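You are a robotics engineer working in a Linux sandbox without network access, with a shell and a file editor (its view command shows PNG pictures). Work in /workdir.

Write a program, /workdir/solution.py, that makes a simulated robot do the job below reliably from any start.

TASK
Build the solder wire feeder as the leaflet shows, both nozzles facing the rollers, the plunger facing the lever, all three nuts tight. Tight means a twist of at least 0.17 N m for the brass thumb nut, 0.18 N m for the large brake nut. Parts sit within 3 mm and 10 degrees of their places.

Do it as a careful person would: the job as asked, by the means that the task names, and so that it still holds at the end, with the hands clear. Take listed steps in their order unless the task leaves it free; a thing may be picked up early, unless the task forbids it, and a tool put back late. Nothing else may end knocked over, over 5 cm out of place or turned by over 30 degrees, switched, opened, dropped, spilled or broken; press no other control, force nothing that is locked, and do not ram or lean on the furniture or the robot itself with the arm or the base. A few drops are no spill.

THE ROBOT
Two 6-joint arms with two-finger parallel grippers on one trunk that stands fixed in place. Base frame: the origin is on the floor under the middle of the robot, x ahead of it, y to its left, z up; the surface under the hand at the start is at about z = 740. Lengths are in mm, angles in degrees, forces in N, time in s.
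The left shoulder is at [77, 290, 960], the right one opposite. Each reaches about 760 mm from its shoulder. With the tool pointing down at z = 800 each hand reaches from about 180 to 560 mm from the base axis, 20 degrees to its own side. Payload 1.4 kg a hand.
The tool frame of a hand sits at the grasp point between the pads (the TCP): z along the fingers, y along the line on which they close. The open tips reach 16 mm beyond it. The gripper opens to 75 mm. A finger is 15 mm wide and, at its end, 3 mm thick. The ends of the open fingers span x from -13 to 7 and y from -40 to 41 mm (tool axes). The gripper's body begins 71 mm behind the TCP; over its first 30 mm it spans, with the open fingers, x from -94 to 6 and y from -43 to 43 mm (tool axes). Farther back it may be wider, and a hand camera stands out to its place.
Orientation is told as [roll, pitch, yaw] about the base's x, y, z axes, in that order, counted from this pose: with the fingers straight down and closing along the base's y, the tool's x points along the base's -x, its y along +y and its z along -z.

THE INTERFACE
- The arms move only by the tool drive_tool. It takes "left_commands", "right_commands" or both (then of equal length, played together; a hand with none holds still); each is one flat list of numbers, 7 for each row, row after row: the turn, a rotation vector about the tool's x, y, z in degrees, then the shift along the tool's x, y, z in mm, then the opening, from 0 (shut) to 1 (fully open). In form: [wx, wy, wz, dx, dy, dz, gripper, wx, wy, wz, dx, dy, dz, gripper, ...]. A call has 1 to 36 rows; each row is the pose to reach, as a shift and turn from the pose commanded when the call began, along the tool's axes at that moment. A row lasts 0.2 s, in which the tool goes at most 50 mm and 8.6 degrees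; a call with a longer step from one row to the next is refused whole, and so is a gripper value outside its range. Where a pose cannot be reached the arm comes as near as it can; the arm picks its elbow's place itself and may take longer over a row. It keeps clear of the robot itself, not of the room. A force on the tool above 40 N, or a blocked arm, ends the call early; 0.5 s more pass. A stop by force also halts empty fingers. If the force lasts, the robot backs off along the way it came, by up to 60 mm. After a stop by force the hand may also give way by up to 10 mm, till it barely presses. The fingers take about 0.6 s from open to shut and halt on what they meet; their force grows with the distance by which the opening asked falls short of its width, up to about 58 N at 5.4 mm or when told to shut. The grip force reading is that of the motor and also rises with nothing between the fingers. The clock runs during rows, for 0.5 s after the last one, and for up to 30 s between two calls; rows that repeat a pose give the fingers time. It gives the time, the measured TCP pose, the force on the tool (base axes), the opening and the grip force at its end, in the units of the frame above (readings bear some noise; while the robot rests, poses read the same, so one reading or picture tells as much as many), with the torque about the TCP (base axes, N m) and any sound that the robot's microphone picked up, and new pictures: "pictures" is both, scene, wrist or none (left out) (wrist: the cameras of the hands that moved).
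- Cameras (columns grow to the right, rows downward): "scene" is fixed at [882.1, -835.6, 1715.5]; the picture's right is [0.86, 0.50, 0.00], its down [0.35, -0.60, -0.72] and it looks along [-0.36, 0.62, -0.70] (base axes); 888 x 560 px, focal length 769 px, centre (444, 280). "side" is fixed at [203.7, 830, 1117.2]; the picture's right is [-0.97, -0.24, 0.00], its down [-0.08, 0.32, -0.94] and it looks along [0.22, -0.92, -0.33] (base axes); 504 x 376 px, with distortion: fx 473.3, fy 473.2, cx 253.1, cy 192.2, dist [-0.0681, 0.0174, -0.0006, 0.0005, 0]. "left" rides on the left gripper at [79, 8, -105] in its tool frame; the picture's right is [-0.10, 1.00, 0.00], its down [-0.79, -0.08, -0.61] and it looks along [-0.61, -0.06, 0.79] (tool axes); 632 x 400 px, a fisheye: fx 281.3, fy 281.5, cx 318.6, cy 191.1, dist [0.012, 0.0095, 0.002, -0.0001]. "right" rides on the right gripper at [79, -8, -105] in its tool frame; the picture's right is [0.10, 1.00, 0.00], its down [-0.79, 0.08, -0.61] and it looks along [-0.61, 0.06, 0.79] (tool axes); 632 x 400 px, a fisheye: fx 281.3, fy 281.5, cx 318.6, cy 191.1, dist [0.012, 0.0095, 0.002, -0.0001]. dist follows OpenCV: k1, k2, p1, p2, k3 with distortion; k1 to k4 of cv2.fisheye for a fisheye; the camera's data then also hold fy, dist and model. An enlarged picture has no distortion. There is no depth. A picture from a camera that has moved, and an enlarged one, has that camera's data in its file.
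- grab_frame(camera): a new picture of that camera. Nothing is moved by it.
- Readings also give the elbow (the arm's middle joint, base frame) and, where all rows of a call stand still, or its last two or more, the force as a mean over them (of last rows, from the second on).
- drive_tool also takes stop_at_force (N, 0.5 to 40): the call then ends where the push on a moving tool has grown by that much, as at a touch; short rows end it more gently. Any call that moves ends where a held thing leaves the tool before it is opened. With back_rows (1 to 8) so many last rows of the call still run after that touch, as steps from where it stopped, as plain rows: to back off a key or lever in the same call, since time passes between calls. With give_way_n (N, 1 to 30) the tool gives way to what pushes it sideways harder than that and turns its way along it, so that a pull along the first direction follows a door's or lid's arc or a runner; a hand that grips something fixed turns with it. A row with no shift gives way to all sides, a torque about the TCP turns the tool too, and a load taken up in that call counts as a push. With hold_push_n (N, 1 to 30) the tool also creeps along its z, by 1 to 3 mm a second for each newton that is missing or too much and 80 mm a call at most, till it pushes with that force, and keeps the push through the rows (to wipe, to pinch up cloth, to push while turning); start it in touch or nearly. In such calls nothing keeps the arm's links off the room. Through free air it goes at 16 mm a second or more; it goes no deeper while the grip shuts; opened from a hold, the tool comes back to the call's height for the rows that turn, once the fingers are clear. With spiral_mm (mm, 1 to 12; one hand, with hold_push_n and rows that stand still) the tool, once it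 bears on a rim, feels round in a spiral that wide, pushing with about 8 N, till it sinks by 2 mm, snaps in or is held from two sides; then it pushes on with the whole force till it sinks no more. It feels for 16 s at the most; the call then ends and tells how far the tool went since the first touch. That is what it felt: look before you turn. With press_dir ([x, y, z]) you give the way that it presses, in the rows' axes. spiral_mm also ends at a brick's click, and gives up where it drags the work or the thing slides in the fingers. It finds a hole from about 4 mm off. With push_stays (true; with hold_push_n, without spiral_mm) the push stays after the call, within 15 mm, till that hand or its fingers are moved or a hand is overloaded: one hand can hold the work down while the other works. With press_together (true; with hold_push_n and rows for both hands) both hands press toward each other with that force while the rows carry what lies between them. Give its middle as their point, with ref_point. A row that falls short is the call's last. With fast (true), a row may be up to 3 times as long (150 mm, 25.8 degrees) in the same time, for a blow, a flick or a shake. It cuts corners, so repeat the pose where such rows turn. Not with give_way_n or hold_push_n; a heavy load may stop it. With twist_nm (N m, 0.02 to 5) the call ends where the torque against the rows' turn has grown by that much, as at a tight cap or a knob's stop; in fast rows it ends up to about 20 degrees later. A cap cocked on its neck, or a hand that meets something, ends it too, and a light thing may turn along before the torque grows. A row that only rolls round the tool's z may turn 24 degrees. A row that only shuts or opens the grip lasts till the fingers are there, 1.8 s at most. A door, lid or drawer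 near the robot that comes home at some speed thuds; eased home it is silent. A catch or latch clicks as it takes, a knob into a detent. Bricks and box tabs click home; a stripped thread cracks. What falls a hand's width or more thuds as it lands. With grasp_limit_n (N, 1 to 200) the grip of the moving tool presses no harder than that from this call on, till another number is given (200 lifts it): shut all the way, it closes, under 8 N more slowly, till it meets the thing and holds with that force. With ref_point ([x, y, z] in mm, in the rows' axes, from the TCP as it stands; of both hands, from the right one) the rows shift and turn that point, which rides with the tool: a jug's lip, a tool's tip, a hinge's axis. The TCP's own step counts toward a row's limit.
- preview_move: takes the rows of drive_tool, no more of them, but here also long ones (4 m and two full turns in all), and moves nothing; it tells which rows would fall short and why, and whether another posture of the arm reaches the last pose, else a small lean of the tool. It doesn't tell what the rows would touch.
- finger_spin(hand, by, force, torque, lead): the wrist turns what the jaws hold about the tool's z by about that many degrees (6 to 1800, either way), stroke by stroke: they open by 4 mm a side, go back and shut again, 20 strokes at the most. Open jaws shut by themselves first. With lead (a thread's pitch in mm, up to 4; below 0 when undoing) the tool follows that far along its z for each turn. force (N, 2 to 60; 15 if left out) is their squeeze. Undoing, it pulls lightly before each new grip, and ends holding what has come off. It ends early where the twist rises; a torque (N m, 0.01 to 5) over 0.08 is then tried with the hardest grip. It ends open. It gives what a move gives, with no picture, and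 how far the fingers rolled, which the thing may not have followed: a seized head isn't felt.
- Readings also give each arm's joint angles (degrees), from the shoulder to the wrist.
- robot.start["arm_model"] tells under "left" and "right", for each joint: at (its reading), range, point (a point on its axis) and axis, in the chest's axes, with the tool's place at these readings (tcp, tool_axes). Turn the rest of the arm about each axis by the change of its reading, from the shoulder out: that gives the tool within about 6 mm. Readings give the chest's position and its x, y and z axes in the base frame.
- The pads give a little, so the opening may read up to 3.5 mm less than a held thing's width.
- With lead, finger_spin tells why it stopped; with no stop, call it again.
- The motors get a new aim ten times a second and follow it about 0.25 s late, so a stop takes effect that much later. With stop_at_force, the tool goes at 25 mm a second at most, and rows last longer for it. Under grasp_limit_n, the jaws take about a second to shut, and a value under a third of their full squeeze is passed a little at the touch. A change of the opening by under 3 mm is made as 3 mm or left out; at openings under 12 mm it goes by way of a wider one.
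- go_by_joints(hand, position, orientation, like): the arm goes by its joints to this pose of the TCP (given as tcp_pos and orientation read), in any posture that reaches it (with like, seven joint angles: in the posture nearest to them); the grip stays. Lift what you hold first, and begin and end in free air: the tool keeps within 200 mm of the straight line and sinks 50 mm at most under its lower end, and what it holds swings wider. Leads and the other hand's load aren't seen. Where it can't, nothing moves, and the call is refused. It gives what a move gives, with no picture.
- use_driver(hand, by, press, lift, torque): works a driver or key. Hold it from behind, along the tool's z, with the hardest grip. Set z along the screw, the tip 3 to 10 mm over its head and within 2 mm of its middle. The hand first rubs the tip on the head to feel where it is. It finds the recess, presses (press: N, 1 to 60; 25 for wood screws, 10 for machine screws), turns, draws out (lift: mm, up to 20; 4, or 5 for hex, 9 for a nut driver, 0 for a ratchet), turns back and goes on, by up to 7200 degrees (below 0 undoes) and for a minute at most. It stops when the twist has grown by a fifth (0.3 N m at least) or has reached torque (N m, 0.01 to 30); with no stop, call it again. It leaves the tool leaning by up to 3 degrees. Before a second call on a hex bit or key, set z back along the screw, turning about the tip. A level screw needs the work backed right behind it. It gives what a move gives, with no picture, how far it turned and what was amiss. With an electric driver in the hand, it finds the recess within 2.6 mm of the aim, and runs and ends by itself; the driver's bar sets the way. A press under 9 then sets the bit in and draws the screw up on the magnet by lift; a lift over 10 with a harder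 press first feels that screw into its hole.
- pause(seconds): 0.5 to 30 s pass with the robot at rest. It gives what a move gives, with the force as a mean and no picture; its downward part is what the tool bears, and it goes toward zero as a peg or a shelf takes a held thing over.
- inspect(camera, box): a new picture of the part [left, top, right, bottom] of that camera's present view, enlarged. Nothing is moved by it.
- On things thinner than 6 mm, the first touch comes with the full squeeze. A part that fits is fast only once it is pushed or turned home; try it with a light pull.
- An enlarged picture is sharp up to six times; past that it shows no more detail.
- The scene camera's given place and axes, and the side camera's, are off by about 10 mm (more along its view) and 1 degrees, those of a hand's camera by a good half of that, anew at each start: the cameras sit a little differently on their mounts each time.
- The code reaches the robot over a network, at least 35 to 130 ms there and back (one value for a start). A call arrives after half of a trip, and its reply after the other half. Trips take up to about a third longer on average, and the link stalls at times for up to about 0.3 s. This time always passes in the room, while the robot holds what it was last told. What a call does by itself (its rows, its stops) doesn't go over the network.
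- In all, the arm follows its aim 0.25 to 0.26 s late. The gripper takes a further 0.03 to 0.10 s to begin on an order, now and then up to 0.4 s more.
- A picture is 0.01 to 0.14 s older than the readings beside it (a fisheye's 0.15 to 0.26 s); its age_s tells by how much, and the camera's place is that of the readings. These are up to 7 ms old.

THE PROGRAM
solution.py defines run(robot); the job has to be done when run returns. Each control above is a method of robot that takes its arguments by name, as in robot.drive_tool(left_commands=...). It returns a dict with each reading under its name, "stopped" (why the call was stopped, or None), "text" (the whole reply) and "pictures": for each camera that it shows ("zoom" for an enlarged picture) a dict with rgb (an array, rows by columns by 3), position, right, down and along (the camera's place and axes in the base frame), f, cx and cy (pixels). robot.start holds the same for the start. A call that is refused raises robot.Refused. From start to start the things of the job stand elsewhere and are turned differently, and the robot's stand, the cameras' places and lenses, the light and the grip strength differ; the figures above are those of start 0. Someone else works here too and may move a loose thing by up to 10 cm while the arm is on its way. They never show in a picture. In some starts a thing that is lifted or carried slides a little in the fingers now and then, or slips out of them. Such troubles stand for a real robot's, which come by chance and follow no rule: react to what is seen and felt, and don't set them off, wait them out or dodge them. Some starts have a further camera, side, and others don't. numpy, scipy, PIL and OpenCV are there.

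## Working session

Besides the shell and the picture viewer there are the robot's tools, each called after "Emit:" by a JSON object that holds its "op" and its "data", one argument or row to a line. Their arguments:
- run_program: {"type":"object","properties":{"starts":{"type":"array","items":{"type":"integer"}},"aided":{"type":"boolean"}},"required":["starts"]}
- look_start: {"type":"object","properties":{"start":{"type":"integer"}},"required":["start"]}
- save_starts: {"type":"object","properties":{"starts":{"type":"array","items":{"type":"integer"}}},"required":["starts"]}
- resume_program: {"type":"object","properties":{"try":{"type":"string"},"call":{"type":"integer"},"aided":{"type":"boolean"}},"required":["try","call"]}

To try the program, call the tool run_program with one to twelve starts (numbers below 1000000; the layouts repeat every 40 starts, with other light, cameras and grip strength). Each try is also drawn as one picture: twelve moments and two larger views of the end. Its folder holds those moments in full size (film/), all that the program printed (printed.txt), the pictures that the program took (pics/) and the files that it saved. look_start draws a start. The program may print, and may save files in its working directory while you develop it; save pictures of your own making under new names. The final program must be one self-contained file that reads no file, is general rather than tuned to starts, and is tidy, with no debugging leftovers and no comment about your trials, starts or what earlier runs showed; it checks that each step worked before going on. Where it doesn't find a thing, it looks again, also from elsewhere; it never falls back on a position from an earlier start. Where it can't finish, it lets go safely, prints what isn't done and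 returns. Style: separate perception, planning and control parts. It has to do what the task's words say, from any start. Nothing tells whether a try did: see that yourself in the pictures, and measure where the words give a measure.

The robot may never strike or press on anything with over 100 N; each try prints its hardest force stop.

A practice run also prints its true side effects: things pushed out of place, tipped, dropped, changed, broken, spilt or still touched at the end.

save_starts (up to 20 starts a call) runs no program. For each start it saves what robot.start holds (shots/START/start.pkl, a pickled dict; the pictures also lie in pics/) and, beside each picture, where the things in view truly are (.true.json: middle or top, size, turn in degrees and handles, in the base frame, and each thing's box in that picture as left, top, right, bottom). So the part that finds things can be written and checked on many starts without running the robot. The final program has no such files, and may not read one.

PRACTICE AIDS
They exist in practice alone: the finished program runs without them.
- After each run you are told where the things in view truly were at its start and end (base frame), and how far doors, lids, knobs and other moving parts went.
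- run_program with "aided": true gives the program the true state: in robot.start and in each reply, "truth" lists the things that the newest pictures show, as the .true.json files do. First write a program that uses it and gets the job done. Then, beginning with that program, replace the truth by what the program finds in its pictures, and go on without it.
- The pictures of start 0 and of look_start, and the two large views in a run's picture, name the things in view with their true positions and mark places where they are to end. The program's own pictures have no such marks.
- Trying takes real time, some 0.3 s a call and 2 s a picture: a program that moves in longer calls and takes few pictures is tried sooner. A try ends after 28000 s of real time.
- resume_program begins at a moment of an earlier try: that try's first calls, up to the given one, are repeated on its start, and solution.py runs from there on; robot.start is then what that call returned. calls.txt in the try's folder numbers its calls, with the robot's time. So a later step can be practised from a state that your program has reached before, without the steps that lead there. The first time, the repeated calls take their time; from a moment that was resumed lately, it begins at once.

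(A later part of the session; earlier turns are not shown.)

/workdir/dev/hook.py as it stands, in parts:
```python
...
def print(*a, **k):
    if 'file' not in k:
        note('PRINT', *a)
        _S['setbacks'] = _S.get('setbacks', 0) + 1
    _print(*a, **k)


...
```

```bash
cd /workdir; dev/L 026 183 535 580 200 | grep -v "stops so far" | cut -c1-200 | tail -32; sed -n 572,592p runs/026_start183/calls.txt | cut -c1-150
```

```text
[536] leg left w25 tilt30 tip[0. 0. 7.] final=True cost2.37 to[507. -28. 806.] q[18. 57. 71. 19. 88. -4.]->[38. 49. 70. 27. 90. -1.]
[541] fit#238 sight BRASS_NUT s=0.95 n=224
[544] reached [-1.34 -0.12 -0.61 0.08 -0.08 -0.04]
[545] fit#239 sight BRASS_NUT s=0.96 n=227
[545] seen [-1.33 -1.13 -0.67 0.08 -0.08 -0.03]
[547] closed [ 0.21 -0.27 -0.11 0.04 0.08 -0.13] 23.70 [ 0.4 -0.3 0.6]
[549] fit#240 sight_held BRASS_NUT s=0.97 n=169
[549] grasp [-0.79 0.02 -0.08 -0.04 0.48 0.09]
[551] fit#241 sight_housing BASE10 s=0.21 n=251
[551] fit#242 sight_housing BASE10 s=0.90 n=810
[552] fit#243 sight_held BRASS_NUT s=0.98 n=172
[552] seat [ 9.66 6.07 28.93 -0.02 0.47 0.11] slide [ 0.54 0.04 -0.35 -0.01 0.43 -0.1 ]
[554] fit#244 sight_housing BASE10 s=0.86 n=806
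[555] fit#245 sight_held BRASS_NUT s=0.98 n=179
[555] seat [-0.56 -0.08 6.1 -0.14 0.03 0.36] slide [ 0.7 0.05 -0.43 -0.05 0.19 -0.08]
[558] plunge [-0.22 -0.05 -3.75 -0.03 0.11 0.07] [0.3 0. 2.2]
[559] fit#246 sight_housing BASE10 s=0.88 n=806
[560] fit#247 sight_held BRASS_NUT s=0.99 n=179
[560] seat [-0.41 -0.03 5.97 0. -0.09 0.07] slide [ 0.74 0.05 -0.41 -0.08 0.07 -0.06]
[560] CONTACT brass nut 0.41 -2.03
[562] fit#248 sight_housing BASE10 s=0.81 n=586
[563] fit#249 sight_held BRASS_NUT s=0.98 n=177
[563] seat [ -0.43 0.32 5.88 0.11 0.12 -64.12] slide [ 0.8 0.03 -0.33 -0.09 -0.04 -0.05]
[563] STARTED brass nut 65 0.53 -2.12
[563] INSERTED brass nut 1
[567] fit#250 sight_housing BASE10 s=0.85 n=629
[568] fit#251 sight_seated BRASS_NUT s=0.96 n=223
[568] seated [ 0.15 0.17 5.96 -0.24 -0.04 -0. ] eye [126.61 42.79 106.3 ]
[568] stroke right 150 20.00
[573] fit#252 sight_housing BASE10 s=0.09 n=42
[573] fit#253 sight_housing BASE10 s=0.87 n=404
[579] turned 148.31 6 False [-0.01 0.17 0.03] 23.70 [-8.17 2.69 -7.48]
572 1211.3 s drive_tool
573 1211.4 s inspect
574 1214.5 s drive_tool
575 1215.7 s drive_tool
576 1217.7 s drive_tool
577 1218.9 s drive_tool
578 1220.3 s drive_tool
579 1222.7 s drive_tool
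580 1223.7 s drive_tool
581 1226.3 s drive_tool
582 1227.5 s drive_tool
583 1228.9 s drive_tool
584 1231.0 s drive_tool
585 1233.2 s drive_tool
586 1238.8 s drive_tool
587 1241.4 s drive_tool
588 1242.8 s drive_tool
589 1244.2 s drive_tool
590 1246.2 s drive_tool
591 1247.6 s drive_tool
592 1248.6 s drive_tool
```

```bash
cd /workdir; cat src/f_planning.py
```

```text
# =============================================================================
# Planning: views, grips, and the way of a part to its seat
# =============================================================================

CRUISE = DECK + 85          # height of the fingertips, or of what they hold, on the way
FALLEN = 30                 # tilt beyond which a part has to be stood up again
TILTS = (-10, 0, 10, 20, 30, 38, 46)
FINGERTIP = np.array([2.0, 0.0, 16.0])
SIGHT_LINE = np.linspace((90, 0, -85), (26, 0, -10), 16)


def view_pose(arm, point, distance, turn=0.0):
    """A tool pose from which the camera sees a point clear of the fingers, as steeply as the arm allows."""
    target = apply(arm.mount, distance * np.array([0, -0.32, 0.947]))
    for tilt in (0, 8, 16, 24, 32, 40):
        tool = shift(*point) @ pointing(bearing(arm.side, point) + turn, tilt) @ shift(*-target)
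        tool[0, 3], tool[2, 3] = max(tool[0, 3], 230), max(tool[2, 3], CRUISE + 20)
        if arm.room_at(tool) > 1 and tool[0, 3] < 500:
            break
    return tool


def park_pose(arm):
    return shift(*shoulder(arm.side)) @ rot_z(50 * arm.side) @ shift(260, 0, 20) @ DOWN


@cache
def hand_points(opening):
    """Points on the fingers' ends, and on the rest of the hand."""
    levels, backs, thicknesses = np.array(FINGER_SECTIONS)[::-1].T

    def finger(heights, step):
        return [(x, side * (opening / 2 + share * np.interp(z, levels, thicknesses)), z)
                for z in heights for back in [np.interp(z, levels, backs)]
                for x in np.linspace(back, 6.7, int((6.7 - back) / step) + 2) for share in (0.3, 1) for side in (1, -1)]

    palm = itertools.product(range(-94, 7, 12), range(-48, 49, 12), [-66])
    camera = itertools.product((68, 80, 92, 104), range(-24, 25, 12), (-132, -96))
    return np.array(finger(np.arange(16, -12, -3.0), 4)), np.array([*finger(range(-14, -60, -8), 10), *palm, *camera])


class Terrain:
    """A map of heights. Beyond the known things, where the leaflet stands, it rises steeply."""

    CORNER = np.array([0, -800])

    def __init__(self, world, without=None):
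        patches = [(BEAM.points[:, 2].max() + 6, BEAM.points)]
        if world.cover_rests is not None:
            patches += [(COVER_RESTS + bar.points[:, 2].max(), apply(world.cover_rests, bar.points)) for bar in RESTS.solids]
        for thing in world.standing():
            solids = [apply(world.pose(thing), solid.points) for solid in thing.shape.solids]
            patches += [(TABLE if thing is without else points[:, 2].max(), points) for points in solids]
        beyond = np.ones((1600, 1000), np.uint8)
        self._fill(beyond, np.vstack([block((0, 400), (-800, 800), (0, 1))] + [points for _, points in patches]), 0)
        heights = TABLE + 2 * np.maximum(cv2.distanceTransform(beyond, cv2.DIST_L2, 5) - 22, 0)
        floors = [apply(world.pose(tray), block((-113, 113), (-88, 88), (0, 1))) for tray in world.trays if tray.known]
        for top, points in sorted(patches, key=lambda patch: patch[0]):
            while floors and top > TABLE + TRAY.top + 1.5:
                self._fill(heights, floors.pop(), TRAY_FLOOR)
            self._fill(heights, points, top)
        self.tight, self.roomy = (cv2.dilate(heights, cv2.getStructuringElement(cv2.MORPH_ELLIPSE, (size, size)))
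                                  for size in (3, 13))

    def _cells(self, points):
        return np.clip(np.rint(points[..., :2] - self.CORNER), 0, (999, 1599)).astype(np.int32)

    def _fill(self, layer, points, value):
        cv2.fillConvexPoly(layer, cv2.convexHull(self._cells(points)), float(value))

    def headroom(self, layer, points):
        cells = self._cells(points)
        return (points[..., 2] - layer[cells[..., 1], cells[..., 0]]).min(-1)

    def raised(self, shape, pose):
        """A pose, lifted out of the floor where it was seen too low."""
        cells = self._cells(apply(pose, shape.points))
        return shift(z=max(self.tight[cells[:, 1], cells[:, 0]].min() - shape.lowest(pose), 0)) @ pose

    def hand_cost(self, tools, opening):
        """Nothing for a hand well clear of all, a little for a tight spot, infinite for a collision."""
        ends, rest = hand_points(opening)
        costs = [np.zeros(0)]
        for first in range(0, len(tools), 1000):
            low, high, sight = (apply(tools[first:first + 1000], points) for points in (ends, rest, SIGHT_LINE))
            free = (self.headroom(self.tight, low) > 0.4) & (self.headroom(self.roomy, high) > 4)
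            tight = np.clip(0.1 * (1 - self.headroom(self.roomy, low)), 0, 0.5)
            blind = np.clip(-0.04 * self.headroom(self.tight, sight), 0, 0.8)
            blind += np.clip(-0.1 * self.headroom(self.roomy, sight[:, :8]), 0, 2.5)
            costs.append(np.where(free, tight + blind, np.inf))
        return np.concatenate(costs)


@dataclass(eq=False)
class Grip:
    tool: np.ndarray            # in the part's frame
    width: float
    cost: float
    release: np.ndarray = None  # of a grip for turning a part over: the tool, in the part's frame at rest, as it lets go

    @property
    def lean(self):
        """The part's pose as it is let go, from its pose at rest."""
        return np.eye(4) if self.release is None else self.release @ inv(self.tool)


def grips(width, tip, yaws=(0,), x=0.0, roll=0.0, cost=0.0):
    """Grips of one width, the fingertips at a height on the part, with every tilt of the hand."""
    return [Grip(rot_z(yaw) @ shift(x, 0, tip + 4.6 * abs(np.sin(np.radians(tilt)))) @ rot_x(roll) @ pointing(0, tilt)
                 @ shift(*-FINGERTIP), width, cost + ((tilt - 8) / 36) ** 2) for yaw in yaws for tilt in TILTS]


def turning_grips(width, height, axes=np.eye(4)):
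    """Grips from all round a line through a part: the y of axes, at a height.

    Near the table the hand tilts by less than a quarter turn, so a part is let go with a lean and settles by itself.
    """
    def tool(side, angle):
        return shift(z=height) @ axes @ pointing(side, angle) @ shift(*-FINGERTIP) @ shift(z=1.2)

    return [Grip(tool(side, face + tilt), width, 1 + abs(lean) / 12, tool(side, face + tilt + lean))
            for side in (0, 180) for face in range(0, 360, 90) for tilt, lean in ((0, 0), (22, 0), (-33, -12), (45, 12))]


# Height of the fingertips' middle on the cover, roll about its length, cost.
COVER_GRIPS = [(-4, 0, 0), (0.8, 0, 0.5)] + [
    (tip, side * roll, cost) for side in (1, -1)
    for tip, roll, cost in ((-4.6, 6, 0.3), (-4.6, 11, 0.9), (-1.2, 6, 1.5), (-3.7, 11, 1.7), (-6.3, 16, 2))]
GRIPS = {
    DRIVE: grips(28, 2.5, range(0, 90, 15)),
    LEVER: grips(13.6, 2) + grips(6, 10.5, range(0, 180, 15), cost=0.5),
    SPRING: grips(14, 10.5, (0, 180)) + grips(22, 10.5, (90, 270), cost=0.1),
    PINCH: grips(27, 2.5),
    GUIDE: grips(12, 10.5, (0, 180)) + grips(12, 13, (0, 180), cost=0.1) + grips(12, 15, (0, 180), cost=0.2),
    SLEEVE: grips(15, 11),
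    COVER: [grip for x in (0, -20, -68) for tip, roll, cost in COVER_GRIPS
            for grip in grips(56, tip, x=x, roll=roll, cost=cost - x / 120)],
    BRASS_NUT: grips(25, 5),
    DISC: grips(40, 2),
    SPOOL: grips(52, 18),
    COLLAR: grips(22, 2),
    BRAKE_NUT: grips(34, 5),
}
TURNING_GRIPS = {
    DRIVE: turning_grips(28, 7) + turning_grips(28, 7, rot_z(45)),
    LEVER: turning_grips(6, 15, rot_z(90)),
    SPRING: turning_grips(14, 14) + turning_grips(22, 10, rot_z(90)) + turning_grips(20, 10, rot_x(90)),
    PINCH: turning_grips(27, 7),
    GUIDE: turning_grips(12, 11) + turning_grips(22, 11, rot_x(90)),
    SLEEVE: turning_grips(15, 13.5) + turning_grips(27, 13.5, rot_x(90)),
    COVER: [],
    BRASS_NUT: turning_grips(25, 9.5),
    DISC: turning_grips(40, 5.5),
    SPOOL: turning_grips(52, 27),
    COLLAR: turning_grips(22, 5.5),
    BRAKE_NUT: turning_grips(34, 9.5),
}


def posture_cost(arm, terrain, tools, opening):
    """How awkward each tool pose is, with the way straight up from it; infinite where it cannot be had."""
    costs, steep = np.full(len(tools), np.inf), tools[:, 2, 2] < -0.55
    tools, lifted = tools[steep], tools[steep]
    lifted[:, 2, 3] = np.maximum(tools[:, 2, 3] + 30, (tools[:, 2, 3] > DECK + 10) * (DECK + 88))
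    room = np.minimum(arm.room_at(tools), arm.room_at(lifted))
    elbow, roll = arm.joints_for(tools)[:, [2, 5]].T
    cost = (0.8 * np.clip(1 - room / 14, 0, 1) ** 2 + 1.2 * np.clip((STRETCHED - elbow) / 22, 0, 1) ** 2
            + 0.2 * (roll / 100) ** 2)
    cost[room < 2] = np.inf
    cost[room >= 2] += terrain.hand_cost(tools[room >= 2], opening)
    costs[steep] = cost
    return costs


def likenesses(kind):
    """The turns that leave a part the same."""
    return rot_z(np.arange(0, 360, kind.symmetry or 10))


def alike(pose, model, kind):
    """A part's pose, turned to that one of its like poses which is nearest to the model."""
    turn = yaw_of(inv(pose) @ model)
    return pose @ rot_z(turn - wrap(turn, kind.symmetry) if kind.symmetry else turn)


def resting_places(world, terrain, kind, fallen):
    """Poses on the bare table and in the trays where a part can be set down to be taken anew."""
    room = cv2.distanceTransform(world.bare.astype(np.uint8), cv2.DIST_L2, 3) * 5
    spots = [spot for spot in world.ground[::8, ::8][room[::8, ::8] > 35] if 220 < spot[0] < 520 and abs(spot[1]) < 260]
    for tray in world.trays:
        if tray.known:
            spots += [(*apply(world.pose(tray), (x, y, 0))[:2], TRAY_FLOOR) for x in (-60, 0, 60) for y in (-45, 0, 45)]
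    yaws = np.arange(0, 360 if fallen else kind.symmetry or 1, 15 if kind is COVER else 30)
    places = np.array([shift(*spot) @ rot_z(yaw) for spot in spots for yaw in yaws]).reshape(-1, 4, 4)
    size = np.maximum(kind.shape.points[:, :2].max(0), fallen * 18) + 8
    floor = np.array(list(itertools.product(*[np.linspace(-s, s, int(s / 4) + 2) for s in size], [1.0])))
    places = places[terrain.headroom(terrain.roomy, apply(places, floor)) > 0]
    return (places[:, None] @ kind.lies).reshape(-1, 4, 4) if fallen else places


@dataclass(eq=False)
class Leg:
    """One carry of a part. Of the part's like poses, start and end are those that suit the grip."""
    arm: "Arm"
    grip: Grip
    start: np.ndarray
    end: np.ndarray
    opening: float              # of the jaws on their way down to the part
    final: bool
    cost: float


def widest_opening(terrain, tool, width):
    """How wide the jaws can open round a part and still be clear of its neighbours."""
    return next((width + room for room in (20, 16) if terrain.hand_cost(tool[None], width + 1.4 * room)[0] < 9), width + 13)


def plan_leg(world, terrain, thing, step, pose):
    """The first carry on the cheapest way of a part from a pose to its seat, by way of resting places if need be."""
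    kind, turns, fallen, leg = thing.kind, likenesses(thing.kind), tilt_of(pose) > FALLEN, None
    options = list(itertools.product(world.arms, GRIPS[kind] + (TURNING_GRIPS[kind] if fallen else [])))

    def costs_at(places, arm, grip, tool):
        cost = posture_cost(arm, terrain, (places[:, None] @ (turns @ tool)).reshape(-1, 4, 4), grip.width + 7)
        return cost.reshape(len(places), -1) + 1 + grip.cost / 2 + 0.3 * thing.misses[arm, grip]

    places = np.array([terrain.raised(kind.shape, pose), world.pose(world.housing) @ step.seat])
    for staged in (False, True):
        if staged:
            places = np.vstack([places, resting_places(world, terrain, kind, fallen)])
        take = np.array([costs_at(places, arm, grip, grip.tool).min(1) for arm, grip in options])
        leave = take.copy()
        for row, (arm, grip) in zip(leave, options):
            if grip.release is not None:
                row[:], row[1] = costs_at(places, arm, grip, grip.release).min(1), np.inf
        to_go = np.where(np.arange(len(places)) == 1, 0, np.inf)
        for _ in range(5):
            to_go[2:] = (take + (leave + to_go).min(1)[:, None]).min(0)[2:]
        total = take[:, :1] + leave + to_go
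        option, place = np.unravel_index(total.argmin(), total.shape)
        if np.isfinite(total.min()):
            arm, grip = options[option]
            start, end = (places[k] @ turns[costs_at(places[[k]], arm, grip, tool).argmin()]
                          for k, tool in ((0, grip.tool), (place, grip.lean @ grip.tool)))
            opening = widest_opening(terrain, start @ grip.tool, grip.width)
            leg = Leg(arm, grip, start, end, opening, place == 1, total.min())
        if total.min() < 4 or np.isinf(take[:, :2]).all(0).any():
            break
    return leg


def plan_put_back(world, leg, thing):
    """Where to set down a part that sits badly in the fingers: if it can be, where it came from."""
    terrain = Terrain(world, thing)
    places = np.vstack([leg.start[None], resting_places(world, terrain, thing.kind, tilt_of(leg.start) > FALLEN)])
    poses = (places[:, None] @ likenesses(thing.kind)).reshape(-1, 4, 4)
    cost = posture_cost(leg.arm, terrain, poses @ inv(leg.arm.grasp), leg.grip.width + 7)
    return poses[(cost + norm((poses - leg.start)[:, :3, 3], axis=1) / 300).argmin()]


@dataclass(eq=False)
class Pull:
    """A stroke of the shut fingers, from the tool pose start to end, that leaves a part at outcome."""
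    arm: "Arm"
    start: np.ndarray
    end: np.ndarray
    outcome: np.ndarray
    cost: float


def hook_poses(arm, edge, way):
    """Tool poses at which the shut fingers, going one way, just touch the cover's top edge."""
    tools = np.array([pointing(bearing(arm.side, edge), lean) @ rot_z(spin)
                      for lean in (20, 28, 35, 41, 46, 50, 54) for spin in (-105, -80, -45, 0, 45, 80, 105)])
    for tool, points in zip(tools, apply(tools, hand_points(0)[0])):
        level = points[:, 2].min() + min(edge[2] - TABLE - 1, 10)
        points = points[points[:, 2] <= level]
        tool[:3, 3] = edge - (*points[(points @ way).argmax(), :2], level)
    return tools


def plan_pull(world, terrain, thing, step):
    """How to swing one end of the cover toward the robot, about the rest under its other end, for a hand to reach it."""
    pose, crowded, pulls = alike(world.pose(thing), rot_z(-90), COVER), Terrain(world), []
    on_rests = COVER.shape.lowest(pose) > TABLE + 6
    for end, angle in itertools.product((1, -1), range(5, 31, 5)):
        pivot = apply(pose, (-42 * end, 0, 0))
        outcome = shift(*pivot) @ rot_z(-angle * end) @ shift(*-pivot) @ pose
        if terrain.headroom(terrain.tight, apply(outcome, COVER.shape.samples[:, :3]) * (1, 1, 0)) < -COVER_RESTS - 3:
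            continue
        leg = plan_leg(world, terrain, thing, step, outcome)
        risk = 0.8 + angle / 40 + on_rests * max(abs((inv(world.cover_rests) @ outcome)[1, 3]) - 15, 0)
        before, after = (apply(p, (64 * end, 28, COVER.top)) for p in (pose, outcome))
        for arm in world.arms if leg else ():
            tools = hook_poses(arm, before, after - before)
            starts = shift(*8 * levelled(pose)[:3, 1]) @ tools
            ends = shift(*after - before) @ shift(z=3 * on_rests) @ tools
            cost = posture_cost(arm, crowded, starts, 0) + posture_cost(arm, terrain, ends, 0)
            best = cost.argmin()
            if np.isfinite(cost[best]):
                pulls.append(Pull(arm, starts[best], ends[best], outcome, leg.cost + risk + cost[best] / 3))
    return min(pulls, key=lambda pull: pull.cost, default=None)


@dataclass(eq=False)
class Stroke:
    """How a hand turns a nut: from the nut's pose start, clockwise by span."""
    arm: "Arm"
    grip: Grip
    start: np.ndarray
    span: float


def free_turn(arm, terrain, pose, tool, opening):
    """For each 5 degrees of a clockwise turn from a pose: how much farther the hand can go on from there."""
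    poses = pose @ rot_z(-np.arange(0, 360, 5))
    free = np.isfinite(posture_cost(arm, terrain, poses @ tool, opening)) & (arm.room_at(poses @ tool) > 5)
    return poses, 5 * np.array([max(np.roll(free, -k).argmin() - 1, 0) for k in range(len(free))])


def plan_stroke(world, thing, step):
    terrain, seat, strokes = Terrain(world, thing), world.pose(world.housing) @ step.seat, []
    for arm, grip in itertools.product(world.arms, GRIPS[thing.kind]):
        poses, spans = free_turn(arm, terrain, seat, grip.tool, grip.width + 12)
        strokes.append(Stroke(arm, grip, poses[spans.argmax()], spans.max()))
    return max(strokes, key=lambda s: s.span / (1 + s.grip.cost) - norm((s.arm.tool - seat)[:3, 3]) / 30)


def swing(side, start, goal):
    """Tool poses, one a row, along an arc about the shoulder; the arm gathers speed and eases out."""
    def coordinates(tool):
        x, y, z = apply(tool, np.negative(HAND)) - shoulder(side)
        heading = np.degrees(np.arctan2(y, x))
        return np.r_[heading, np.hypot(x, y), z, Rotation.from_matrix((rot_z(-heading) @ tool @ DOWN)[:3, :3]).as_euler("xyz", True)]

    def pose(heading, out, z, roll, pitch, yaw):
        return (shift(*shoulder(side)) @ rot_z(heading) @ shift(out, 0, z)
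                @ rot_z(yaw) @ rot_y(pitch) @ rot_x(roll) @ DOWN @ shift(*HAND))

    first, last = coordinates(start), coordinates(goal)
    rough = np.array([pose(*row) for row in np.linspace(first, last, 11)])
    steps = to_twist(inv(rough[:-1]) @ rough[1:])
    count = int(10 * max(norm(steps[:, :3], axis=1).max() / 35, norm(steps[:, 3:], axis=1).max() / 6.3)) + 1
    rows = np.arange(1, count + 4)
    speeds = np.minimum(1, np.minimum(rows / 2, rows[::-1] / 5))
    return [pose(*first + share * (last - first)) for share in np.cumsum(speeds) / speeds.sum()]
```

```bash
cd /workdir; cat dev/hook.py | head -90; cat dev/ck.py; cat src/c_kinematics.py
```

```text
# ---------------------------------------------------------------- dev hook
import time as _time, pickle as _pickle, os as _os, traceback as _tb
np.set_printoptions(suppress=True, linewidth=220, precision=2)
_LIMIT = 4500
_S = dict(calls=0, t=0.0, n=0, t0=_time.time(), log=None)


def note(*a):
    def f(x):
        if isinstance(x, Leg):
            t = x.end @ x.grip.tool
            return (f"{x.arm.name} w{x.grip.width} tilt{180 - tilt_of(t):.0f} tip{apply(x.grip.tool, FINGERTIP).round()} final={x.final} cost{x.cost:.2f} " +
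                    f"up{x.start[2, :3].round(1)}>{x.end[2, :3].round(1)} " * bool(x.start[2, 2] < 1) + f"to{x.end[:3, 3].round()} q{x.arm.joints_for(x.start @ x.grip.tool).round()}->{x.arm.joints_for(t).round()}")
        return f"{x:.2f}" if isinstance(x, float) else str(x)
    if _S['log'] is None:
        _S['log'] = open('log.txt', 'w')
    print(f"[{_S['calls']} {_S['t']:.0f}s {_time.time() - _S['t0']:.0f}r]", *map(f, a), file=_S['log'], flush=True)


class _Robot:
    def __init__(s, r):
        s.r, s.start, s.Refused = r, r.start, r.Refused

    def __getattr__(s, n):
        def call(**k):
            _S['calls'] += 1
            if _time.time() - _S['t0'] > _LIMIT or _S.get('setbacks', 0) > 14:
                raise RuntimeError('dev abort')
            r = getattr(s.r, n)(**k)
            _S['t'] = r.get('t', _S['t'])
            if 't' in r:
                _S['last'] = r
            extra = [l for l in r.get('text', '').split('\n') if l and not l.startswith(('t:', 'left_', 'right_', 'chest', 'left joints', 'right joints'))]
            if extra and n not in ('inspect', 'grab_frame'):
                note('  TEXT', n, ' | '.join(extra)[:400])
            return r
        return call


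_locate = locate


def _name(shape):
    for k, v in globals().items():
        if isinstance(v, Kind) and v.shape is shape:
            return k
    if len(shape.seats):
        return f'BASE{len(shape.seats)}'
    return {id(BEAM): 'BEAM', id(FINGERS[1]): 'F+', id(FINGERS[-1]): 'F-', id(PALM): 'PALM'}.get(id(shape), 'other')


def locate(pic, shape, guesses, doubt, blockers=(), tries=40):
    fit = _locate(pic, shape, guesses, doubt, blockers, tries)
    name = _name(shape)
    import sys
    who = sys._getframe(1).f_code.co_name
    if who == 'identify' and fit.support < 0.6:
        return fit
    _S['n'] += 1
    with open('fits.pkl', 'ab') as out:
        _pickle.dump(dict(n=_S['n'], call=pic.call, shot=pic.shot, who=who, name=name, guesses=np.array(guesses), doubt=doubt, tries=tries, pose=fit.pose, support=fit.support, count=fit.count,
                          blockers=[(_name(s), p, m) for s, p, m in blockers]), out)
    note(f"    fit#{_S['n']} {who} {name} s={fit.support:.2f} n={fit.count}")
    return fit


_pinit = Picture.__init__


def _pinit2(self, data):
    _pinit(self, data)
    _S['shot'] = _S.get('shot', 0) + 1
    self.call, self.shot = _S['calls'], _S['shot']


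Picture.__init__ = _pinit2


def _save(f, tag):
    w = f.world
    _pickle.dump(dict(state=w.state, cov=w.covariance, things=[{k: v for k, v in vars(t).items() if k not in ('kind', 'shape', 'misses')} for t in w.things], rests=w.cover_rests, bare=w.bare,
                      arms=[{k: (w.things.index(v) if isinstance(v, Thing) else v) for k, v in vars(a).items() if k not in ('robot', 'errors')} for a in f.arms],
                      parked=[a in f.parked for a in f.arms]), open(f'ck{_S["calls"]}.pkl', 'wb'))
    note('=====', tag, 'checkpoint', _S['calls'])


def _load(robot, path):
    d = _pickle.load(open(path, 'rb'))
from common import *
import types
def load(d,call=None):
    src=open('/workdir/dev/hook.py').read(); g=globals(); g['_pickle']=pickle; g['_S']={}
    exec(src[src.index('def _load'):src.index('_fit = Fitter')],g)
    return _load(types.SimpleNamespace(start={}),f'/workdir/runs/{d}/ck{call}.pkl')
def at_step(d,k):
    import re
    return load(d,re.search(rf'step {k} .* checkpoint (\d+)',open(f'/workdir/runs/{d}/log.txt').read())[1])
# =============================================================================
# Kinematics of an arm; all functions take many postures at once
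# =============================================================================

DOWN = np.diag([-1.0, 1.0, -1.0, 1.0])
UPPER_ARM, FOREARM, WRIST, HAND = 264.0, (-60, 0, 245), 74.73, (43.75, 0, 165.8)
STRAIGHT = np.degrees(np.arctan2(-FOREARM[0], FOREARM[2]))
LOWEST = np.array([-140, -80, STRAIGHT + 13, -86, 6, -116])
HIGHEST = np.array([165, 110, 165, 86, 174, 116])
STRETCHED = 52              # elbow angle under which friction spoils both the aim and the force reading
FRICTION_LAG = np.array([0.08, 0.24, 0.14, 0.46, 0.52, 0.53])
BACKLASH = np.array([0.15, 0.03, 0.02, 0.03, 0.1, 0.06])


def shoulder(side):
    return np.array([59.76, 300.0 * side, 960.28])


def bearing(side, point):
    x, y = point[:2] - shoulder(side)[:2]
    return np.degrees(np.arctan2(y, x))


def pointing(yaw, tilt):
    """The tool's orientation, its fingers tilted from the vertical toward the heading yaw."""
    return rot_z(yaw) @ rot_y(-tilt) @ DOWN


def forward(side, joints):
    q = np.moveaxis(joints, -1, 0)
    return (shift(*shoulder(side)) @ rot_z(-side * q[0]) @ shift(20) @ rot_y(q[1]) @ shift(z=UPPER_ARM)
            @ rot_y(q[2]) @ shift(*FOREARM) @ rot_y(q[3]) @ shift(z=WRIST)
            @ rot_x(side * (90 - q[4])) @ rot_z(-side * q[5]) @ shift(*HAND))


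def inverse(side, tools, offsets=None):
    """Joint angles for tool poses. Given the joints' offsets from their readings, they stop at the limits."""
    def angle(y, x):
        return np.degrees(np.arctan2(y, x))

    lowest, highest = (LOWEST - 13, HIGHEST + 13) if offsets is None else (LOWEST + offsets, HIGHEST + offsets)
    x, y, z = np.moveaxis(tools[..., :3, 3] - tools[..., :3, :3] @ HAND - shoulder(side), -1, 0)
    heading = angle(y, x)
    axes = rot_z(-heading) @ tools
    pitch = angle(axes[..., 0, 2], axes[..., 2, 2]) % 360
    axes = rot_y(-pitch) @ axes
    out = np.hypot(x, y) - 20 - WRIST * np.sin(np.radians(pitch))
    up = z - WRIST * np.cos(np.radians(pitch))
    fore = norm(FOREARM)
    cosine = (out ** 2 + up ** 2 - UPPER_ARM ** 2 - fore ** 2) / (2 * UPPER_ARM * fore)
    bend = np.arccos(np.clip(cosine, -1, np.cos(np.radians(lowest[2] - STRAIGHT))))
    lean = angle(out, up) - angle(fore * np.sin(bend), UPPER_ARM + fore * np.cos(bend))
    elbow = np.degrees(bend) + STRAIGHT
    joints = (-side * heading, lean, elbow, pitch - lean - elbow,
              90 - side * angle(-axes[..., 1, 2], axes[..., 2, 2]), -side * angle(-axes[..., 0, 1], axes[..., 0, 0]))
    return np.clip(np.stack(joints, -1), lowest, highest)


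def joint_room(joints):
    """Degrees left before the nearest limit."""
    return np.minimum(joints - LOWEST, HIGHEST - joints).min(-1)


def sag(joints):
    """How far the arm's weight bends the joints beyond their readings."""
    q = np.radians(np.moveaxis(joints, -1, 0))
    pitch, none = q[1] + q[2] + q[3], 0 * q[0]
    return np.stack([none, 0.34 * np.sin(q[1]), none, 0.44 * np.sin(pitch), -0.2 * np.cos(q[4]) * np.cos(pitch), none], -1)
```

```bash
cd /workdir; python3 - <<'E'
import glob,re
import numpy as np
for d in sorted(glob.glob('runs/02[456]_*')):
    try: L=open(d+'/log.txt').read().split('\n')
    except: continue
    cur=None;out=[]
    for l in L:
        if '] stroke ' in l:
            cur=[l.split('] ')[1],[]]; out.append(cur)
        elif '] turned ' in l and cur:
            m=re.findall(r'\[([^\]]*)\]',l)
            v=np.array(m[-1].split(),float)
            op=float(l.split(']')[2].split('[')[0])
            cur[1].append((np.hypot(*v[:2]),v[2],op))
    print(d[5:],' | '.join(f"{c[0][7:]} n{len(c[1])} xy{max(x[0] for x in c[1]):.0f} z{min(x[1] for x in c[1]):.0f}..{max(x[1] for x in c[1]):.0f} o{min(x[2] for x in c[1]):.0f}" for c in out if c[1]))
E
```

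```text
024_start54 left 220 10.00 n10 xy4 z-1..2 o24 | left 225 10.00 n10 xy3 z-1..1 o24 | right 220 10.00 n10 xy3 z-1..1 o32
024_start55 left 220 10.00 n10 xy3 z-2..2 o24 | right 220 10.00 n10 xy3 z-1..2 o24 | left 220 10.00 n10 xy3 z-1..0 o32
024_start56 right 220 10.00 n10 xy4 z-2..2 o24 | left 220 10.00 n10 xy3 z-1..1 o24 | right 220 10.00 n10 xy5 z-2..2 o32
024_start57 left 220 10.00 n10 xy3 z-1..0 o24 | right 220 10.00 n10 xy3 z-3..1 o24 | left 220 10.00 n10 xy3 z-1..1 o32
024_start58 left 220 10.00 n10 xy3 z-1..1 o24 | left 225 10.00 n10 xy4 z-1..0 o24 | left 215 10.00 n10 xy5 z-1..1 o32
024_start59 
024_start60 left 220 10.00 n10 xy4 z-1..1 o24 | left 220 10.00 n10 xy3 z-1..1 o24 | right 220 10.00 n10 xy3 z-2..2 o32
024_start61 
024_start81 
024_start87 left 160 20.00 n15 xy8 z-4..1 o23 | left 100 30.00 n24 xy12 z-5..0 o23 | left 220 10.00 n10 xy3 z-1..1 o32
024_start90 left 235 0.00 n10 xy4 z-0..1 o24 | left 90 10.00 n30 xy8 z-0..2 o24 | left 220 10.00 n10 xy3 z-2..1 o32
024_start93 left 220 10.00 n10 xy4 z-1..2 o24 | left 220 10.00 n10 xy4 z-1..1 o23 | left 220 10.00 n10 xy3 z-1..1 o32
025_start121 left 220 10.00 n10 xy4 z-1..1 o24 | left 225 10.00 n10 xy2 z-1..1 o24 | left 220 10.00 n10 xy3 z-1..1 o32
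025_start122 
025_start123 right 145 20.00 n16 xy10 z-4..1 o23 | left 220 10.00 n10 xy3 z-0..0 o24 | right 220 10.00 n10 xy5 z-1..0 o32
025_start127 
025_start128 left 220 10.00 n10 xy3 z-2..1 o24 | right 150 20.00 n16 xy9 z-4..1 o24 | left 220 10.00 n10 xy3 z-0..1 o32
025_start136 right 220 10.00 n10 xy6 z-2..1 o24 | left 220 10.00 n10 xy3 z-2..1 o24 | right 220 10.00 n10 xy4 z-2..2 o32
025_start139 left 220 10.00 n10 xy4 z-1..0 o24 | left 220 10.00 n10 xy4 z-1..1 o24 | left 220 10.00 n10 xy4 z-1..1 o32
025_start140 left 220 10.00 n10 xy3 z-3..3 o24 | left 220 10.00 n10 xy2 z-2..1 o24 | right 220 10.00 n10 xy4 z-1..2 o32
025_start141 left 220 10.00 n10 xy4 z-2..3 o24 | left 220 10.00 n10 xy3 z-1..1 o24 | left 95 30.00 n25 xy10 z-4..1 o32
025_start142 
025_start143 
025_start158 
026_start161 left 220 10.00 n10 xy3 z-0..1 o24 | left 225 10.00 n10 xy4 z-1..1 o24 | left 220 10.00 n10 xy3 z-2..1 o32
026_start162 right 165 20.00 n16 xy9 z-4..1 o24 | left 125 20.00 n18 xy7 z-4..1 o23
026_start167 left 160 20.00 n15 xy8 z-4..-0 o24
026_start176 right 220 10.00 n10 xy5 z-1..2 o24 | right 220 10.00 n10 xy5 z-2..0 o24
026_start181 left 220 10.00 n10 xy4 z-1..1 o24 | left 220 10.00 n10 xy3 z-1..1 o24
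026_start182 left 220 10.00 n10 xy3 z-1..2 o24 | left 220 10.00 n10 xy3 z-1..1 o24 | left 140 30.00 n24 xy17 z-9..1 o32 | left 140 30.00 n6 xy18 z-4..5 o0
026_start183 right 220 10.00 n10 xy4 z-1..1 o24 | right 150 20.00 n28 xy32 z-8..19 o0 | right 135 20.00 n2 xy8 z-2..-0 o23
026_start198 
```

```bash
cd /workdir; for d in 026_start182 024_start87; do grep -E "\] (stroke|turned)" runs/$d/log.txt | awk '/stroke/{n=0} {n++; if(n<=5) print}' | cut -c1-130 | tail -15; done; sed -n 90,140p dev/hook.py
```

```text
[551 1085s 1932r] stroke left 220 10.00
[559 1106s 1962r] turned 216.05 6 False [-0.02 -0.12  0.02] 23.60 [ 2.83  1.95 -0.75]
[563 1115s 1979r] turned 218.04 5.40 False [ 0.02 -0.03  0.06] 23.90 [ 1.26  0.71 -0.61]
[569 1126s 1997r] turned 218.85 4.79 False [ 0.   -0.03  0.07] 23.90 [2.31 1.72 0.28]
[573 1135s 2013r] turned 218.04 4.19 False [ 0.05 -0.08  0.03] 23.60 [1.88 1.13 0.2 ]
[797 1738s 3244r] stroke left 140 30.00
[805 1757s 3271r] turned 135.84 7.40 False [0.2  0.14 0.1 ] 32.50 [ 0.83 14.25 -7.53]
[809 1763s 3292r] turned 135.72 6.93 False [0.17 0.17 0.02] 33.20 [-0.4  13.06 -7.41]
[815 1773s 3315r] turned 135.92 6.46 False [0.15 0.14 0.08] 32.90 [ 1.62 14.91 -5.65]
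[821 1782s 3338r] turned 135.68 5.99 False [0.19 0.18 0.09] 32.90 [ 1.43 13.   -6.24]
[985 2030s 4210r] stroke left 140 30.00
[993 2043s 4232r] turned 136.95 7.40 True [-0.02 -0.16 -0.24] 31.90 [ 3.45 12.81 -3.83]
[1008 2065s 4288r] turned 90.07 6.92 False [-0.03 -0.05  0.05] 0.00 [-3.35  6.78  0.45]
[1014 2074s 4304r] turned 136.38 6.61 False [ 0.03 -0.04  0.03] 0.00 [12.99  7.47  4.72]
[1020 2085s 4318r] turned 136.28 6.14 False [ 0.06 -0.05  0.03] 0.00 [14.94  9.13  2.84]
[407 682s 1302r] stroke left 160 20.00
[413 699s 1324r] turned 159.46 6 False [0.1  0.11 0.09] 23.40 [3.38 4.93 0.61]
[417 706s 1340r] turned 155.32 5.56 False [0.08 0.02 0.09] 23.70 [ 4.3   5.76 -1.83]
[421 714s 1353r] turned 157.62 5.13 False [0.12 0.01 0.07] 24.00 [ 3.85  5.49 -2.11]
[425 722s 1369r] turned 159.33 4.69 False [0.09 0.11 0.03] 23.40 [ 4.05  5.94 -0.37]
[513 861s 1648r] stroke left 100 30.00
[520 876s 1665r] turned 95.92 6 False [-0.04  0.01  0.06] 23.70 [ 3.7   7.11 -0.45]
[524 882s 1677r] turned 99.63 5.73 False [0.   0.08 0.06] 23.40 [ 3.7   5.9  -0.13]
[528 889s 1688r] turned 95.62 5.46 False [-0.01  0.13  0.08] 23.70 [ 3.2   7.49 -2.4 ]
[532 895s 1700r] turned 95.83 5.19 False [-0.03  0.13  0.04] 23.70 [ 3.3   7.   -0.73]
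[734 1186s 2269r] stroke left 220 10.00
[740 1204s 2294r] turned 215.90 7.40 False [-0.05 -0.14  0.04] 33.00 [ 1.4   1.45 -1.16]
[744 1215s 2317r] turned 216.05 6.65 False [ 0.03 -0.01  0.04] 32.60 [ 1.43  1.33 -0.48]
[750 1226s 2338r] turned 215.90 5.90 False [-0.12 -0.16  0.05] 32.30 [ 1.35  0.93 -0.28]
[756 1238s 2359r] turned 215.71 5.15 False [0.   0.   0.05] 33.00 [1.45 1.29 0.52]
    d = _pickle.load(open(path, 'rb'))
    robot.start = dict(robot.start, pictures={a['name']: a['lens'] for a in d['arms']})
    for a in d['arms']:
        n = a['name']
        for k, v in ((n + '_orientation', [0, 0, 0]), (n + '_tcp_pos', [300, 0, 900]), (n + '_opening', 0), (n + '_contact_force', [0] * 3), (n + '_ft_torque', [0] * 3), (n + '_finger_force', 0)):
            robot.start.setdefault(k, v)
    f = Fitter(robot)
    w = f.world
    w.state[:] = d['state']
    w.covariance, w.cover_rests, w.bare = d['cov'], d['rests'], d['bare']
    for t, v in zip(w.things, d['things']):
        vars(t).update(v)
    for t in w.parts:
        if t.done:
            w.finish(t)
    for a, v in zip(f.arms, d['arms']):
        vars(a).update(v)
        a.held = None if v['held'] is None else w.things[v['held']]
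    f.parked = {a for a, p in zip(f.arms, d['parked']) if p}
    _S['calls'] = int(path.split('ck')[-1][:-4])
    return f


_fit = Fitter.fit


def _fit_step(self, step):
    _save(self, f'step {LEAFLET.index(step)} {step.kind.name}')
    return _fit(self, step)


Fitter.fit = _fit_step
_run, _print = run, print


def print(*a, **k):
    if 'file' not in k:
        note('PRINT', *a)
        _S['setbacks'] = _S.get('setbacks', 0) + 1
    _print(*a, **k)


def run(robot):
    try:
        (experiment if 'experiment' in globals() else _run)(_Robot(robot))
    except Exception:
        note(_tb.format_exc())
        raise
    note('END')
```

```bash
cd /workdir; cat src/b_models.py; sed -n '/^def scan(/,$p' src/d_edges.py
```

```text
# =============================================================================
# Models: the feeder as the leaflet shows it, and the gripper
# =============================================================================

def pin(x, y, radius, height, tip, taper):
    return Solid(turned([(radius, 0), (radius, height - taper), (tip, height)], x, y))


def square(half, z, x=0.0, y=0.0):
    return np.array([(x + a * half, y + b * half, z) for a, b in ((1, 1), (-1, 1), (-1, -1), (1, -1))])


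# The housing's frame lies in the middle of its deck, x pointing away from the spool stud.
HOUSING = Shape(
    Solid(block((-125, 125), (-52, 52), (-32, -4), 4.0), weight=0.15),
    Solid(block((-123, 123), (-50, 50), (-4, 0), 1.0), weight=0.3),
    pin(-88, 20, 3.92, 60.2, 2.85, 1.5),
    pin(-24, -18, 2.92, 40, 2, 1.5),
    pin(106, 18, 2.92, 40, 2, 1.5),
    pin(-1, 14.5, 2.6, 12, 1.4, 2),
    pin(81, 14.5, 3, 14, 1.8, 2),
    *[pin(x, y, 2, 9, 0.8, 2) for x, y in ((1, 0), (11, 0), (69, 0), (79, 0), (-4, 35), (8, 35))],
    Solid(turned([(7, 0), (7, 7.4), (6.4, 8)], 40, -14.5), crease=50),
    Solid(np.vstack([square(h, z, 40, -14.5) for h, z in ((3.5, 8), (3.5, 23), (2, 25))]), crease=20),
    *[Mark(circle(2.95, 0.2, x, y)) for x in (-116, 116) for y in (-43, 43)],
)


def beneath(*lines):
    """Marks on a part's underside."""
    return [Mark(line, (0, 0, -1)) for line in lines]


def ring(radius, height, *rims):
    return Shape(Solid(turned([(radius, 0), (radius, height)])),
                 *[Mark(circle(r, height)) for r in rims], *beneath(*[circle(r, 0) for r in rims]))


def moulding(x, y, seam, height):
    """The pieces of a block with softened edges and a seam round its sides."""
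    def rim(inset, z):
        return np.array([(a * (x - inset), b * (y - inset), z) for a, b in ((1, -1), (1, 1), (-1, 1), (-1, -1), (1, -1))])

    return (Solid(block((-x, x), (-y, y), (0, height), 0.4)), Mark(rim(0.12, height - 0.12)[:4], weight=0.3),
            *[Mark(rim(0, seam)[k:k + 2], rot_z(90 * k)[:3, 0], 0.2, closed=False) for k in range(4)])


def thumb_nut(radius, hub, bore):
    return Shape(Solid(turned([(radius, 5.9), (radius, 14)]), crease=100, weight=0.3),
                 Solid(turned([(radius - 0.9, 14), (radius - 0.9, 15)]), weight=0),
                 Solid(turned([(hub, 0), (hub, 5.9)]), weight=0.5), Mark(circle(radius - 0.4, 5.9), (0, 0, -1), 0.3),
                 Mark(circle(radius - 0.9, 15)), Mark(circle(bore, 15), weight=2), *beneath(circle(bore, 0)))


@dataclass(eq=False)
class Kind:
    """A sort of part. Its frame lies in the middle of its underside."""
    name: str
    shape: Shape
    top: float                  # height of its top face
    symmetry: float             # turn after which it looks the same, 0 if round
    colour: tuple               # ranges of hue, saturation and value on its top face
    spots: tuple                # where on the top face that colour is
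    holes: tuple = ((0, 0, 0),)  # where its pins go in
    falls: tuple = ()           # the turns after which it can lie still, other than upright

    @cached_property
    def lies(self):
        """Its poses at rest on a floor, with its middle over the origin; the upright one first."""
        poses = [fall @ shift(z=-self.top / 2) for fall in self.falls]
        return np.array([np.eye(4)] + [shift(z=-self.shape.lowest(pose)) @ pose for pose in poses])


def around(radius):
    return (radius, 0), (0, radius), (-radius, 0), (0, -radius)


ANY_HUE = (0, 360)
ON_RIM, UPSIDE_DOWN = rot_y(90), rot_y(180)
BASE = Kind("housing", HOUSING, 0, 360, (ANY_HUE, (0, 0.35), (0.1, 1)), around(30))
DRIVE = Kind("drive roller", Shape(
    Solid(turned([(13.5, 0), (14, 0.5), (14, 6), (13, 7)]), weight=0.6),
    Solid(turned([(13, 7), (14, 8), (14, 13.5), (13.5, 14)]), weight=0.6),
    Mark(square(3.85, 14), weight=2), *beneath(square(3.85, 0))),
    14, 90, (ANY_HUE, (0, 0.3), (0.15, 1)), around(9), falls=(ON_RIM, ON_RIM @ rot_z(45)))
LEVER = Kind("pinch lever", Shape(
    Solid(block((-49.85, 49.85), (-6.8, 6.8), (0.2, 7.85))), Solid(turned([(3, 8), (3, 22), (1.5, 25.2)])),
    Mark(circle(3.6, 8, -41)), Mark(circle(3.6, 8, 41)), *beneath(circle(3.6, 0.1, -41), circle(3.6, 0.1, 41))),
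    8, 180, ((15, 60), (0.3, 1), (0.3, 1)), around(5), ((-41, 0, 0), (41, 0, 0)), (rot_x(90),))
PINCH = Kind("pinch roller", ring(13.5, 14, 8, 3.3), 14, 0, (ANY_HUE, (0, 0.5), (0, 0.55)), around(11), falls=(ON_RIM,))
SPRING = Kind("spring block", Shape(
    *moulding(11, 7, 9.6, 19.85), *beneath(circle(2.6, 0, -6), circle(2.6, 0, 6)),
    Solid(apply(shift(0, 0, 4.1) @ rot_x(90), turned([(3, 7), (3, 11.5), (2.5, 12)])))),
    19.85, 360, ((-20, 15), (0.3, 1), (0.2, 1)), around(4), ((-6, 0, 0), (6, 0, 0)),
    (rot_x(-90), rot_x(111), rot_y(90), rot_y(-90), UPSIDE_DOWN))
GUIDE = Kind("wire guide", Shape(
    *moulding(10, 6, 10, 22.15), *beneath(circle(2.6, 0, -5), circle(2.6, 0, 5)),
    Solid(apply(shift(0, 0, 15.1) @ rot_y(90), turned([(3, 10), (3, 13), (1.2, 20.2)]))),
    Mark(apply(shift(0, 0, 15.2) @ rot_y(-90), circle(2.05, 10.3)), (-1, 0, 0))),
    22.15, 360, ((195, 240), (0.3, 1), (0.3, 1)), around(3.5), ((-5, 0, 0), (5, 0, 0)),
    (rot_x(90), rot_x(-90), rot_y(-90), rot_y(54), UPSIDE_DOWN))
SLEEVE = Kind("spacer sleeve", ring(7.5, 27, 3.4), 27, 0, (ANY_HUE, (0, 0.25), (0.45, 1)), around(5.4), falls=(ON_RIM,))
COVER = Kind("cover", Shape(
    Solid(block((-79, 79), (-28, 28), (0, 5))), Mark(circle(4, 5, -65, -18)), Mark(circle(4, 5, 65, 18))),
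    5, 180, ((20, 80), (0.15, 0.9), (0.2, 1)), around(18), ((-65, -18, 0), (65, 18, 0)))
BRASS_NUT = Kind("brass nut", thumb_nut(12.36, 7, 3.35), 15, 0, ((20, 75), (0.15, 1), (0.15, 1)), around(7.5),
                 falls=(rot_y(48), ON_RIM, UPSIDE_DOWN))
DISC = Kind("brake disc", ring(20, 9, 4.5), 9, 0, ((0, 45), (0.2, 0.9), (0.15, 1)), around(12), falls=(ON_RIM,))
SPOOL = Kind("spool", Shape(
    Solid(turned([(26, 0), (26, 2)]), weight=0.6), Solid(turned([(22, 2), (22, 30)]), crease=100, weight=0.3),
    Solid(turned([(26, 30), (26, 32)])), Mark(circle(20, 32.35)), Mark(circle(4.75, 32)), *beneath(circle(4.75, 0))),
    32, 0, ((50, 100), (0.2, 1), (0.3, 1)), around(23), falls=(ON_RIM,))
COLLAR = Kind("pressure collar", ring(11, 10, 4.5), 10, 0, (ANY_HUE, (0, 0.25), (0.35, 1)), around(7.7), falls=(ON_RIM,))
BRAKE_NUT = Kind("brake nut", thumb_nut(16.8, 8.3, 4.35), 15, 0, (ANY_HUE, (0, 0.45), (0, 0.65)), around(10),
                 falls=(ON_RIM, UPSIDE_DOWN))
TRAY = Kind("tray", Shape(
    Solid(np.vstack([turned([(8, 0.5), (8, 9)], x, y) for x in (-111, 111) for y in (-86, 86)]), crease=100)),
    9, 180, (ANY_HUE, (0, 1), (0, 1)), around(50))

WORKSPACE = (170, 790), (-620, 620)
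TABLE, TRAY_FLOOR, COVER_RESTS, DECK = 740.0, 744.0, 752.0, 774.0


@dataclass(eq=False)
class Step:
    """One part of the leaflet."""
    kind: Kind
    seat: np.ndarray            # its place in the housing's frame
    entry: float                # how far above that it meets the tips of its pins
    pitch: float = 0.0          # of the thread, for a nut


LEAFLET = (
    Step(DRIVE, shift(40, -14.5, 8), 17),
    Step(LEVER, shift(40, 14.5, 0), 14),
    Step(SPRING, shift(2, 35, 0), 9),
    Step(PINCH, shift(40, 14.5, 8), 17),
    Step(GUIDE, shift(6, 0, 0), 9),
    Step(GUIDE, shift(74, 0, 0) @ rot_z(180), 9),
    Step(SLEEVE, shift(-24, -18, 0), 40),
    Step(SLEEVE, shift(106, 18, 0), 40),
    Step(COVER, shift(41, 0, 27), 13),
    Step(BRASS_NUT, shift(-24, -18, 32), 8, 1.0),
    Step(BRASS_NUT, shift(106, 18, 32), 8, 1.0),
    Step(DISC, shift(-88, 20, 0), 60),
    Step(SPOOL, shift(-88, 20, 9), 51),
    Step(COLLAR, shift(-88, 20, 41), 19),
    Step(BRAKE_NUT, shift(-88, 20, 51), 9.4, 1.25),
)

# The hand in the tool's frame. A finger's sections: z, x of its back edge, thickness.
FINGER_SECTIONS = ((16, -4.2, 2.8), (1.7, -17.1, 5.3), (-11.6, -29.1, 7.6), (-30.3, -47, 15.2), (-48, -72, 23),
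                   (-54, -94, 26), (-80, -94, 28))
FINGERS = {side: Shape(*[Solid([(x, side * y, z) for z, back, thick in pair for x in (6.8, back) for y in (0, thick)])
                         for pair in zip(FINGER_SECTIONS, FINGER_SECTIONS[1:])]) for side in (1, -1)}
PALM = Shape(Solid(block((-94, 6), (-45, 45), (-200, -68))))
RESTS = Shape(*[Solid(block((x - 8, x + 8), (-23, 23), (-12, 0))) for x in (-40, 40)],      # under the cover
              Solid(block((-40, 40), (-14, 14), (-12, -7))))
BEAM = Shape(Solid(block((-79, 160), (-434, 434), (793, 857))))     # the arms stand on it; in the base frame


def finger_outline(opening):
    """The fingers' silhouette as the hand's own camera sees it."""
    line = np.array([(7.03, 15.18, -30.29), (6.73, 7.59, -11.59), (6.57, 2.76, 16.0), (5.76, 0.1, 16.09),
                     (-4.33, 0, 15.83), (-17.13, 0, 1.66), (-40.76, 1.63, -24.52)]) + (0, opening / 2, 0)
    return Shape(*[Mark(line * (1, side, 1), (0.7, 0, -0.7), closed=False) for side in (1, -1)])


def gripper_blockers(tool, opening, margin):
    return [(FINGERS[side], tool @ shift(0, side * opening / 2), margin) for side in FINGERS] + [(PALM, tool, margin)]
def scan(picture, kind, plane):
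    """Poses of a kind standing on a plane, best first, at which its top face matches the picture."""
    samples = kind.shape.samples
    rim = samples[(np.abs(samples[:, 2] - kind.top) < 0.01) & (np.abs(samples[:, 5]) < 0.01)]
    run = np.cumsum(norm(rim[:, 3:6], axis=1))
    rim = rim[np.searchsorted(run, np.linspace(0, run[-1], 32, endpoint=False))]
    reach = norm(rim[:, :2], axis=1).max()
    step = max(1.5, reach / 18)
    grid = lattice(*WORKSPACE, step)
    spots = picture.project(apply(plane, grid + [(*spot, kind.top) for spot in kind.spots]))
    grid = grid[picture.has_colour(spots, kind.colour).mean(1) >= (0.5 if kind.symmetry else 0.75)]
    if not len(grid):
        return []
    yaws = np.arange(0, 180, np.degrees(1.5 * step / reach)) if kind.symmetry > 90 else [0]
    scores = []
    for yaw in yaws:
        pixels, ahead = (picture.project(apply(plane, grid + apply(rot_z(yaw), points)))
                         for points in (rim[:, :3], rim[:, :3] + rim[:, 3:6]))
        gap = norm(picture.nearest_edge(pixels, ahead - pixels) - pixels, axis=2)
        scores.append(np.exp(-0.5 * (gap / (0.7 * step * picture.f / apply(plane, grid)[..., 2] + 0.5)) ** 2).mean(1))
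    best = np.argmax(scores, axis=0)
    return [shift(*grid[k, 0]) @ rot_z(yaws[best[k]]) for k in peaks(grid, np.max(scores, axis=0), max(8, reach / 4))]


def scan_fallen(picture, kind, plane):
    """Places on a plane, best first, where a part of a kind matches the picture, whichever way it lies."""
    poses = (rot_z(np.arange(0, 360, 15))[:, None] @ kind.lies).reshape(-1, 4, 4)
    tile = lattice((-30, 30), (-30, 30), 1.5)
    probes = 0.7 * apply(poses[::7], kind.shape.points[::17]).reshape(-1, 3)[::5]
    grids, scores = [tile[:1]], [np.zeros(1)]
    for middle in lattice(*WORKSPACE, 60)[:, 0]:
        if not picture.shows(picture.project(apply(plane, middle))):
            continue
        grid = middle + tile
        grid = grid[picture.has_colour(picture.project(apply(plane, grid + probes)), kind.colour).mean(1) > 0.1]
        best = np.zeros(len(grid))
        for pose in poses if len(grid) else ():
            outline = Outline(picture, kind.shape, plane @ shift(*middle) @ pose, spacing=1, most=40)
            pixels = picture.project(apply(plane, grid + apply(pose, outline.points)))
            gap = norm(picture.nearest_edge(pixels, outline.along) - pixels, axis=2)
            best = np.maximum(best, np.exp(-0.5 * (gap / 2) ** 2).sum(1) / 40)
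        grids.append(grid)
        scores.append(best)
    grid = np.vstack(grids)
    return [shift(*grid[k, 0]) for k in peaks(grid, np.concatenate(scores), 12)]
```

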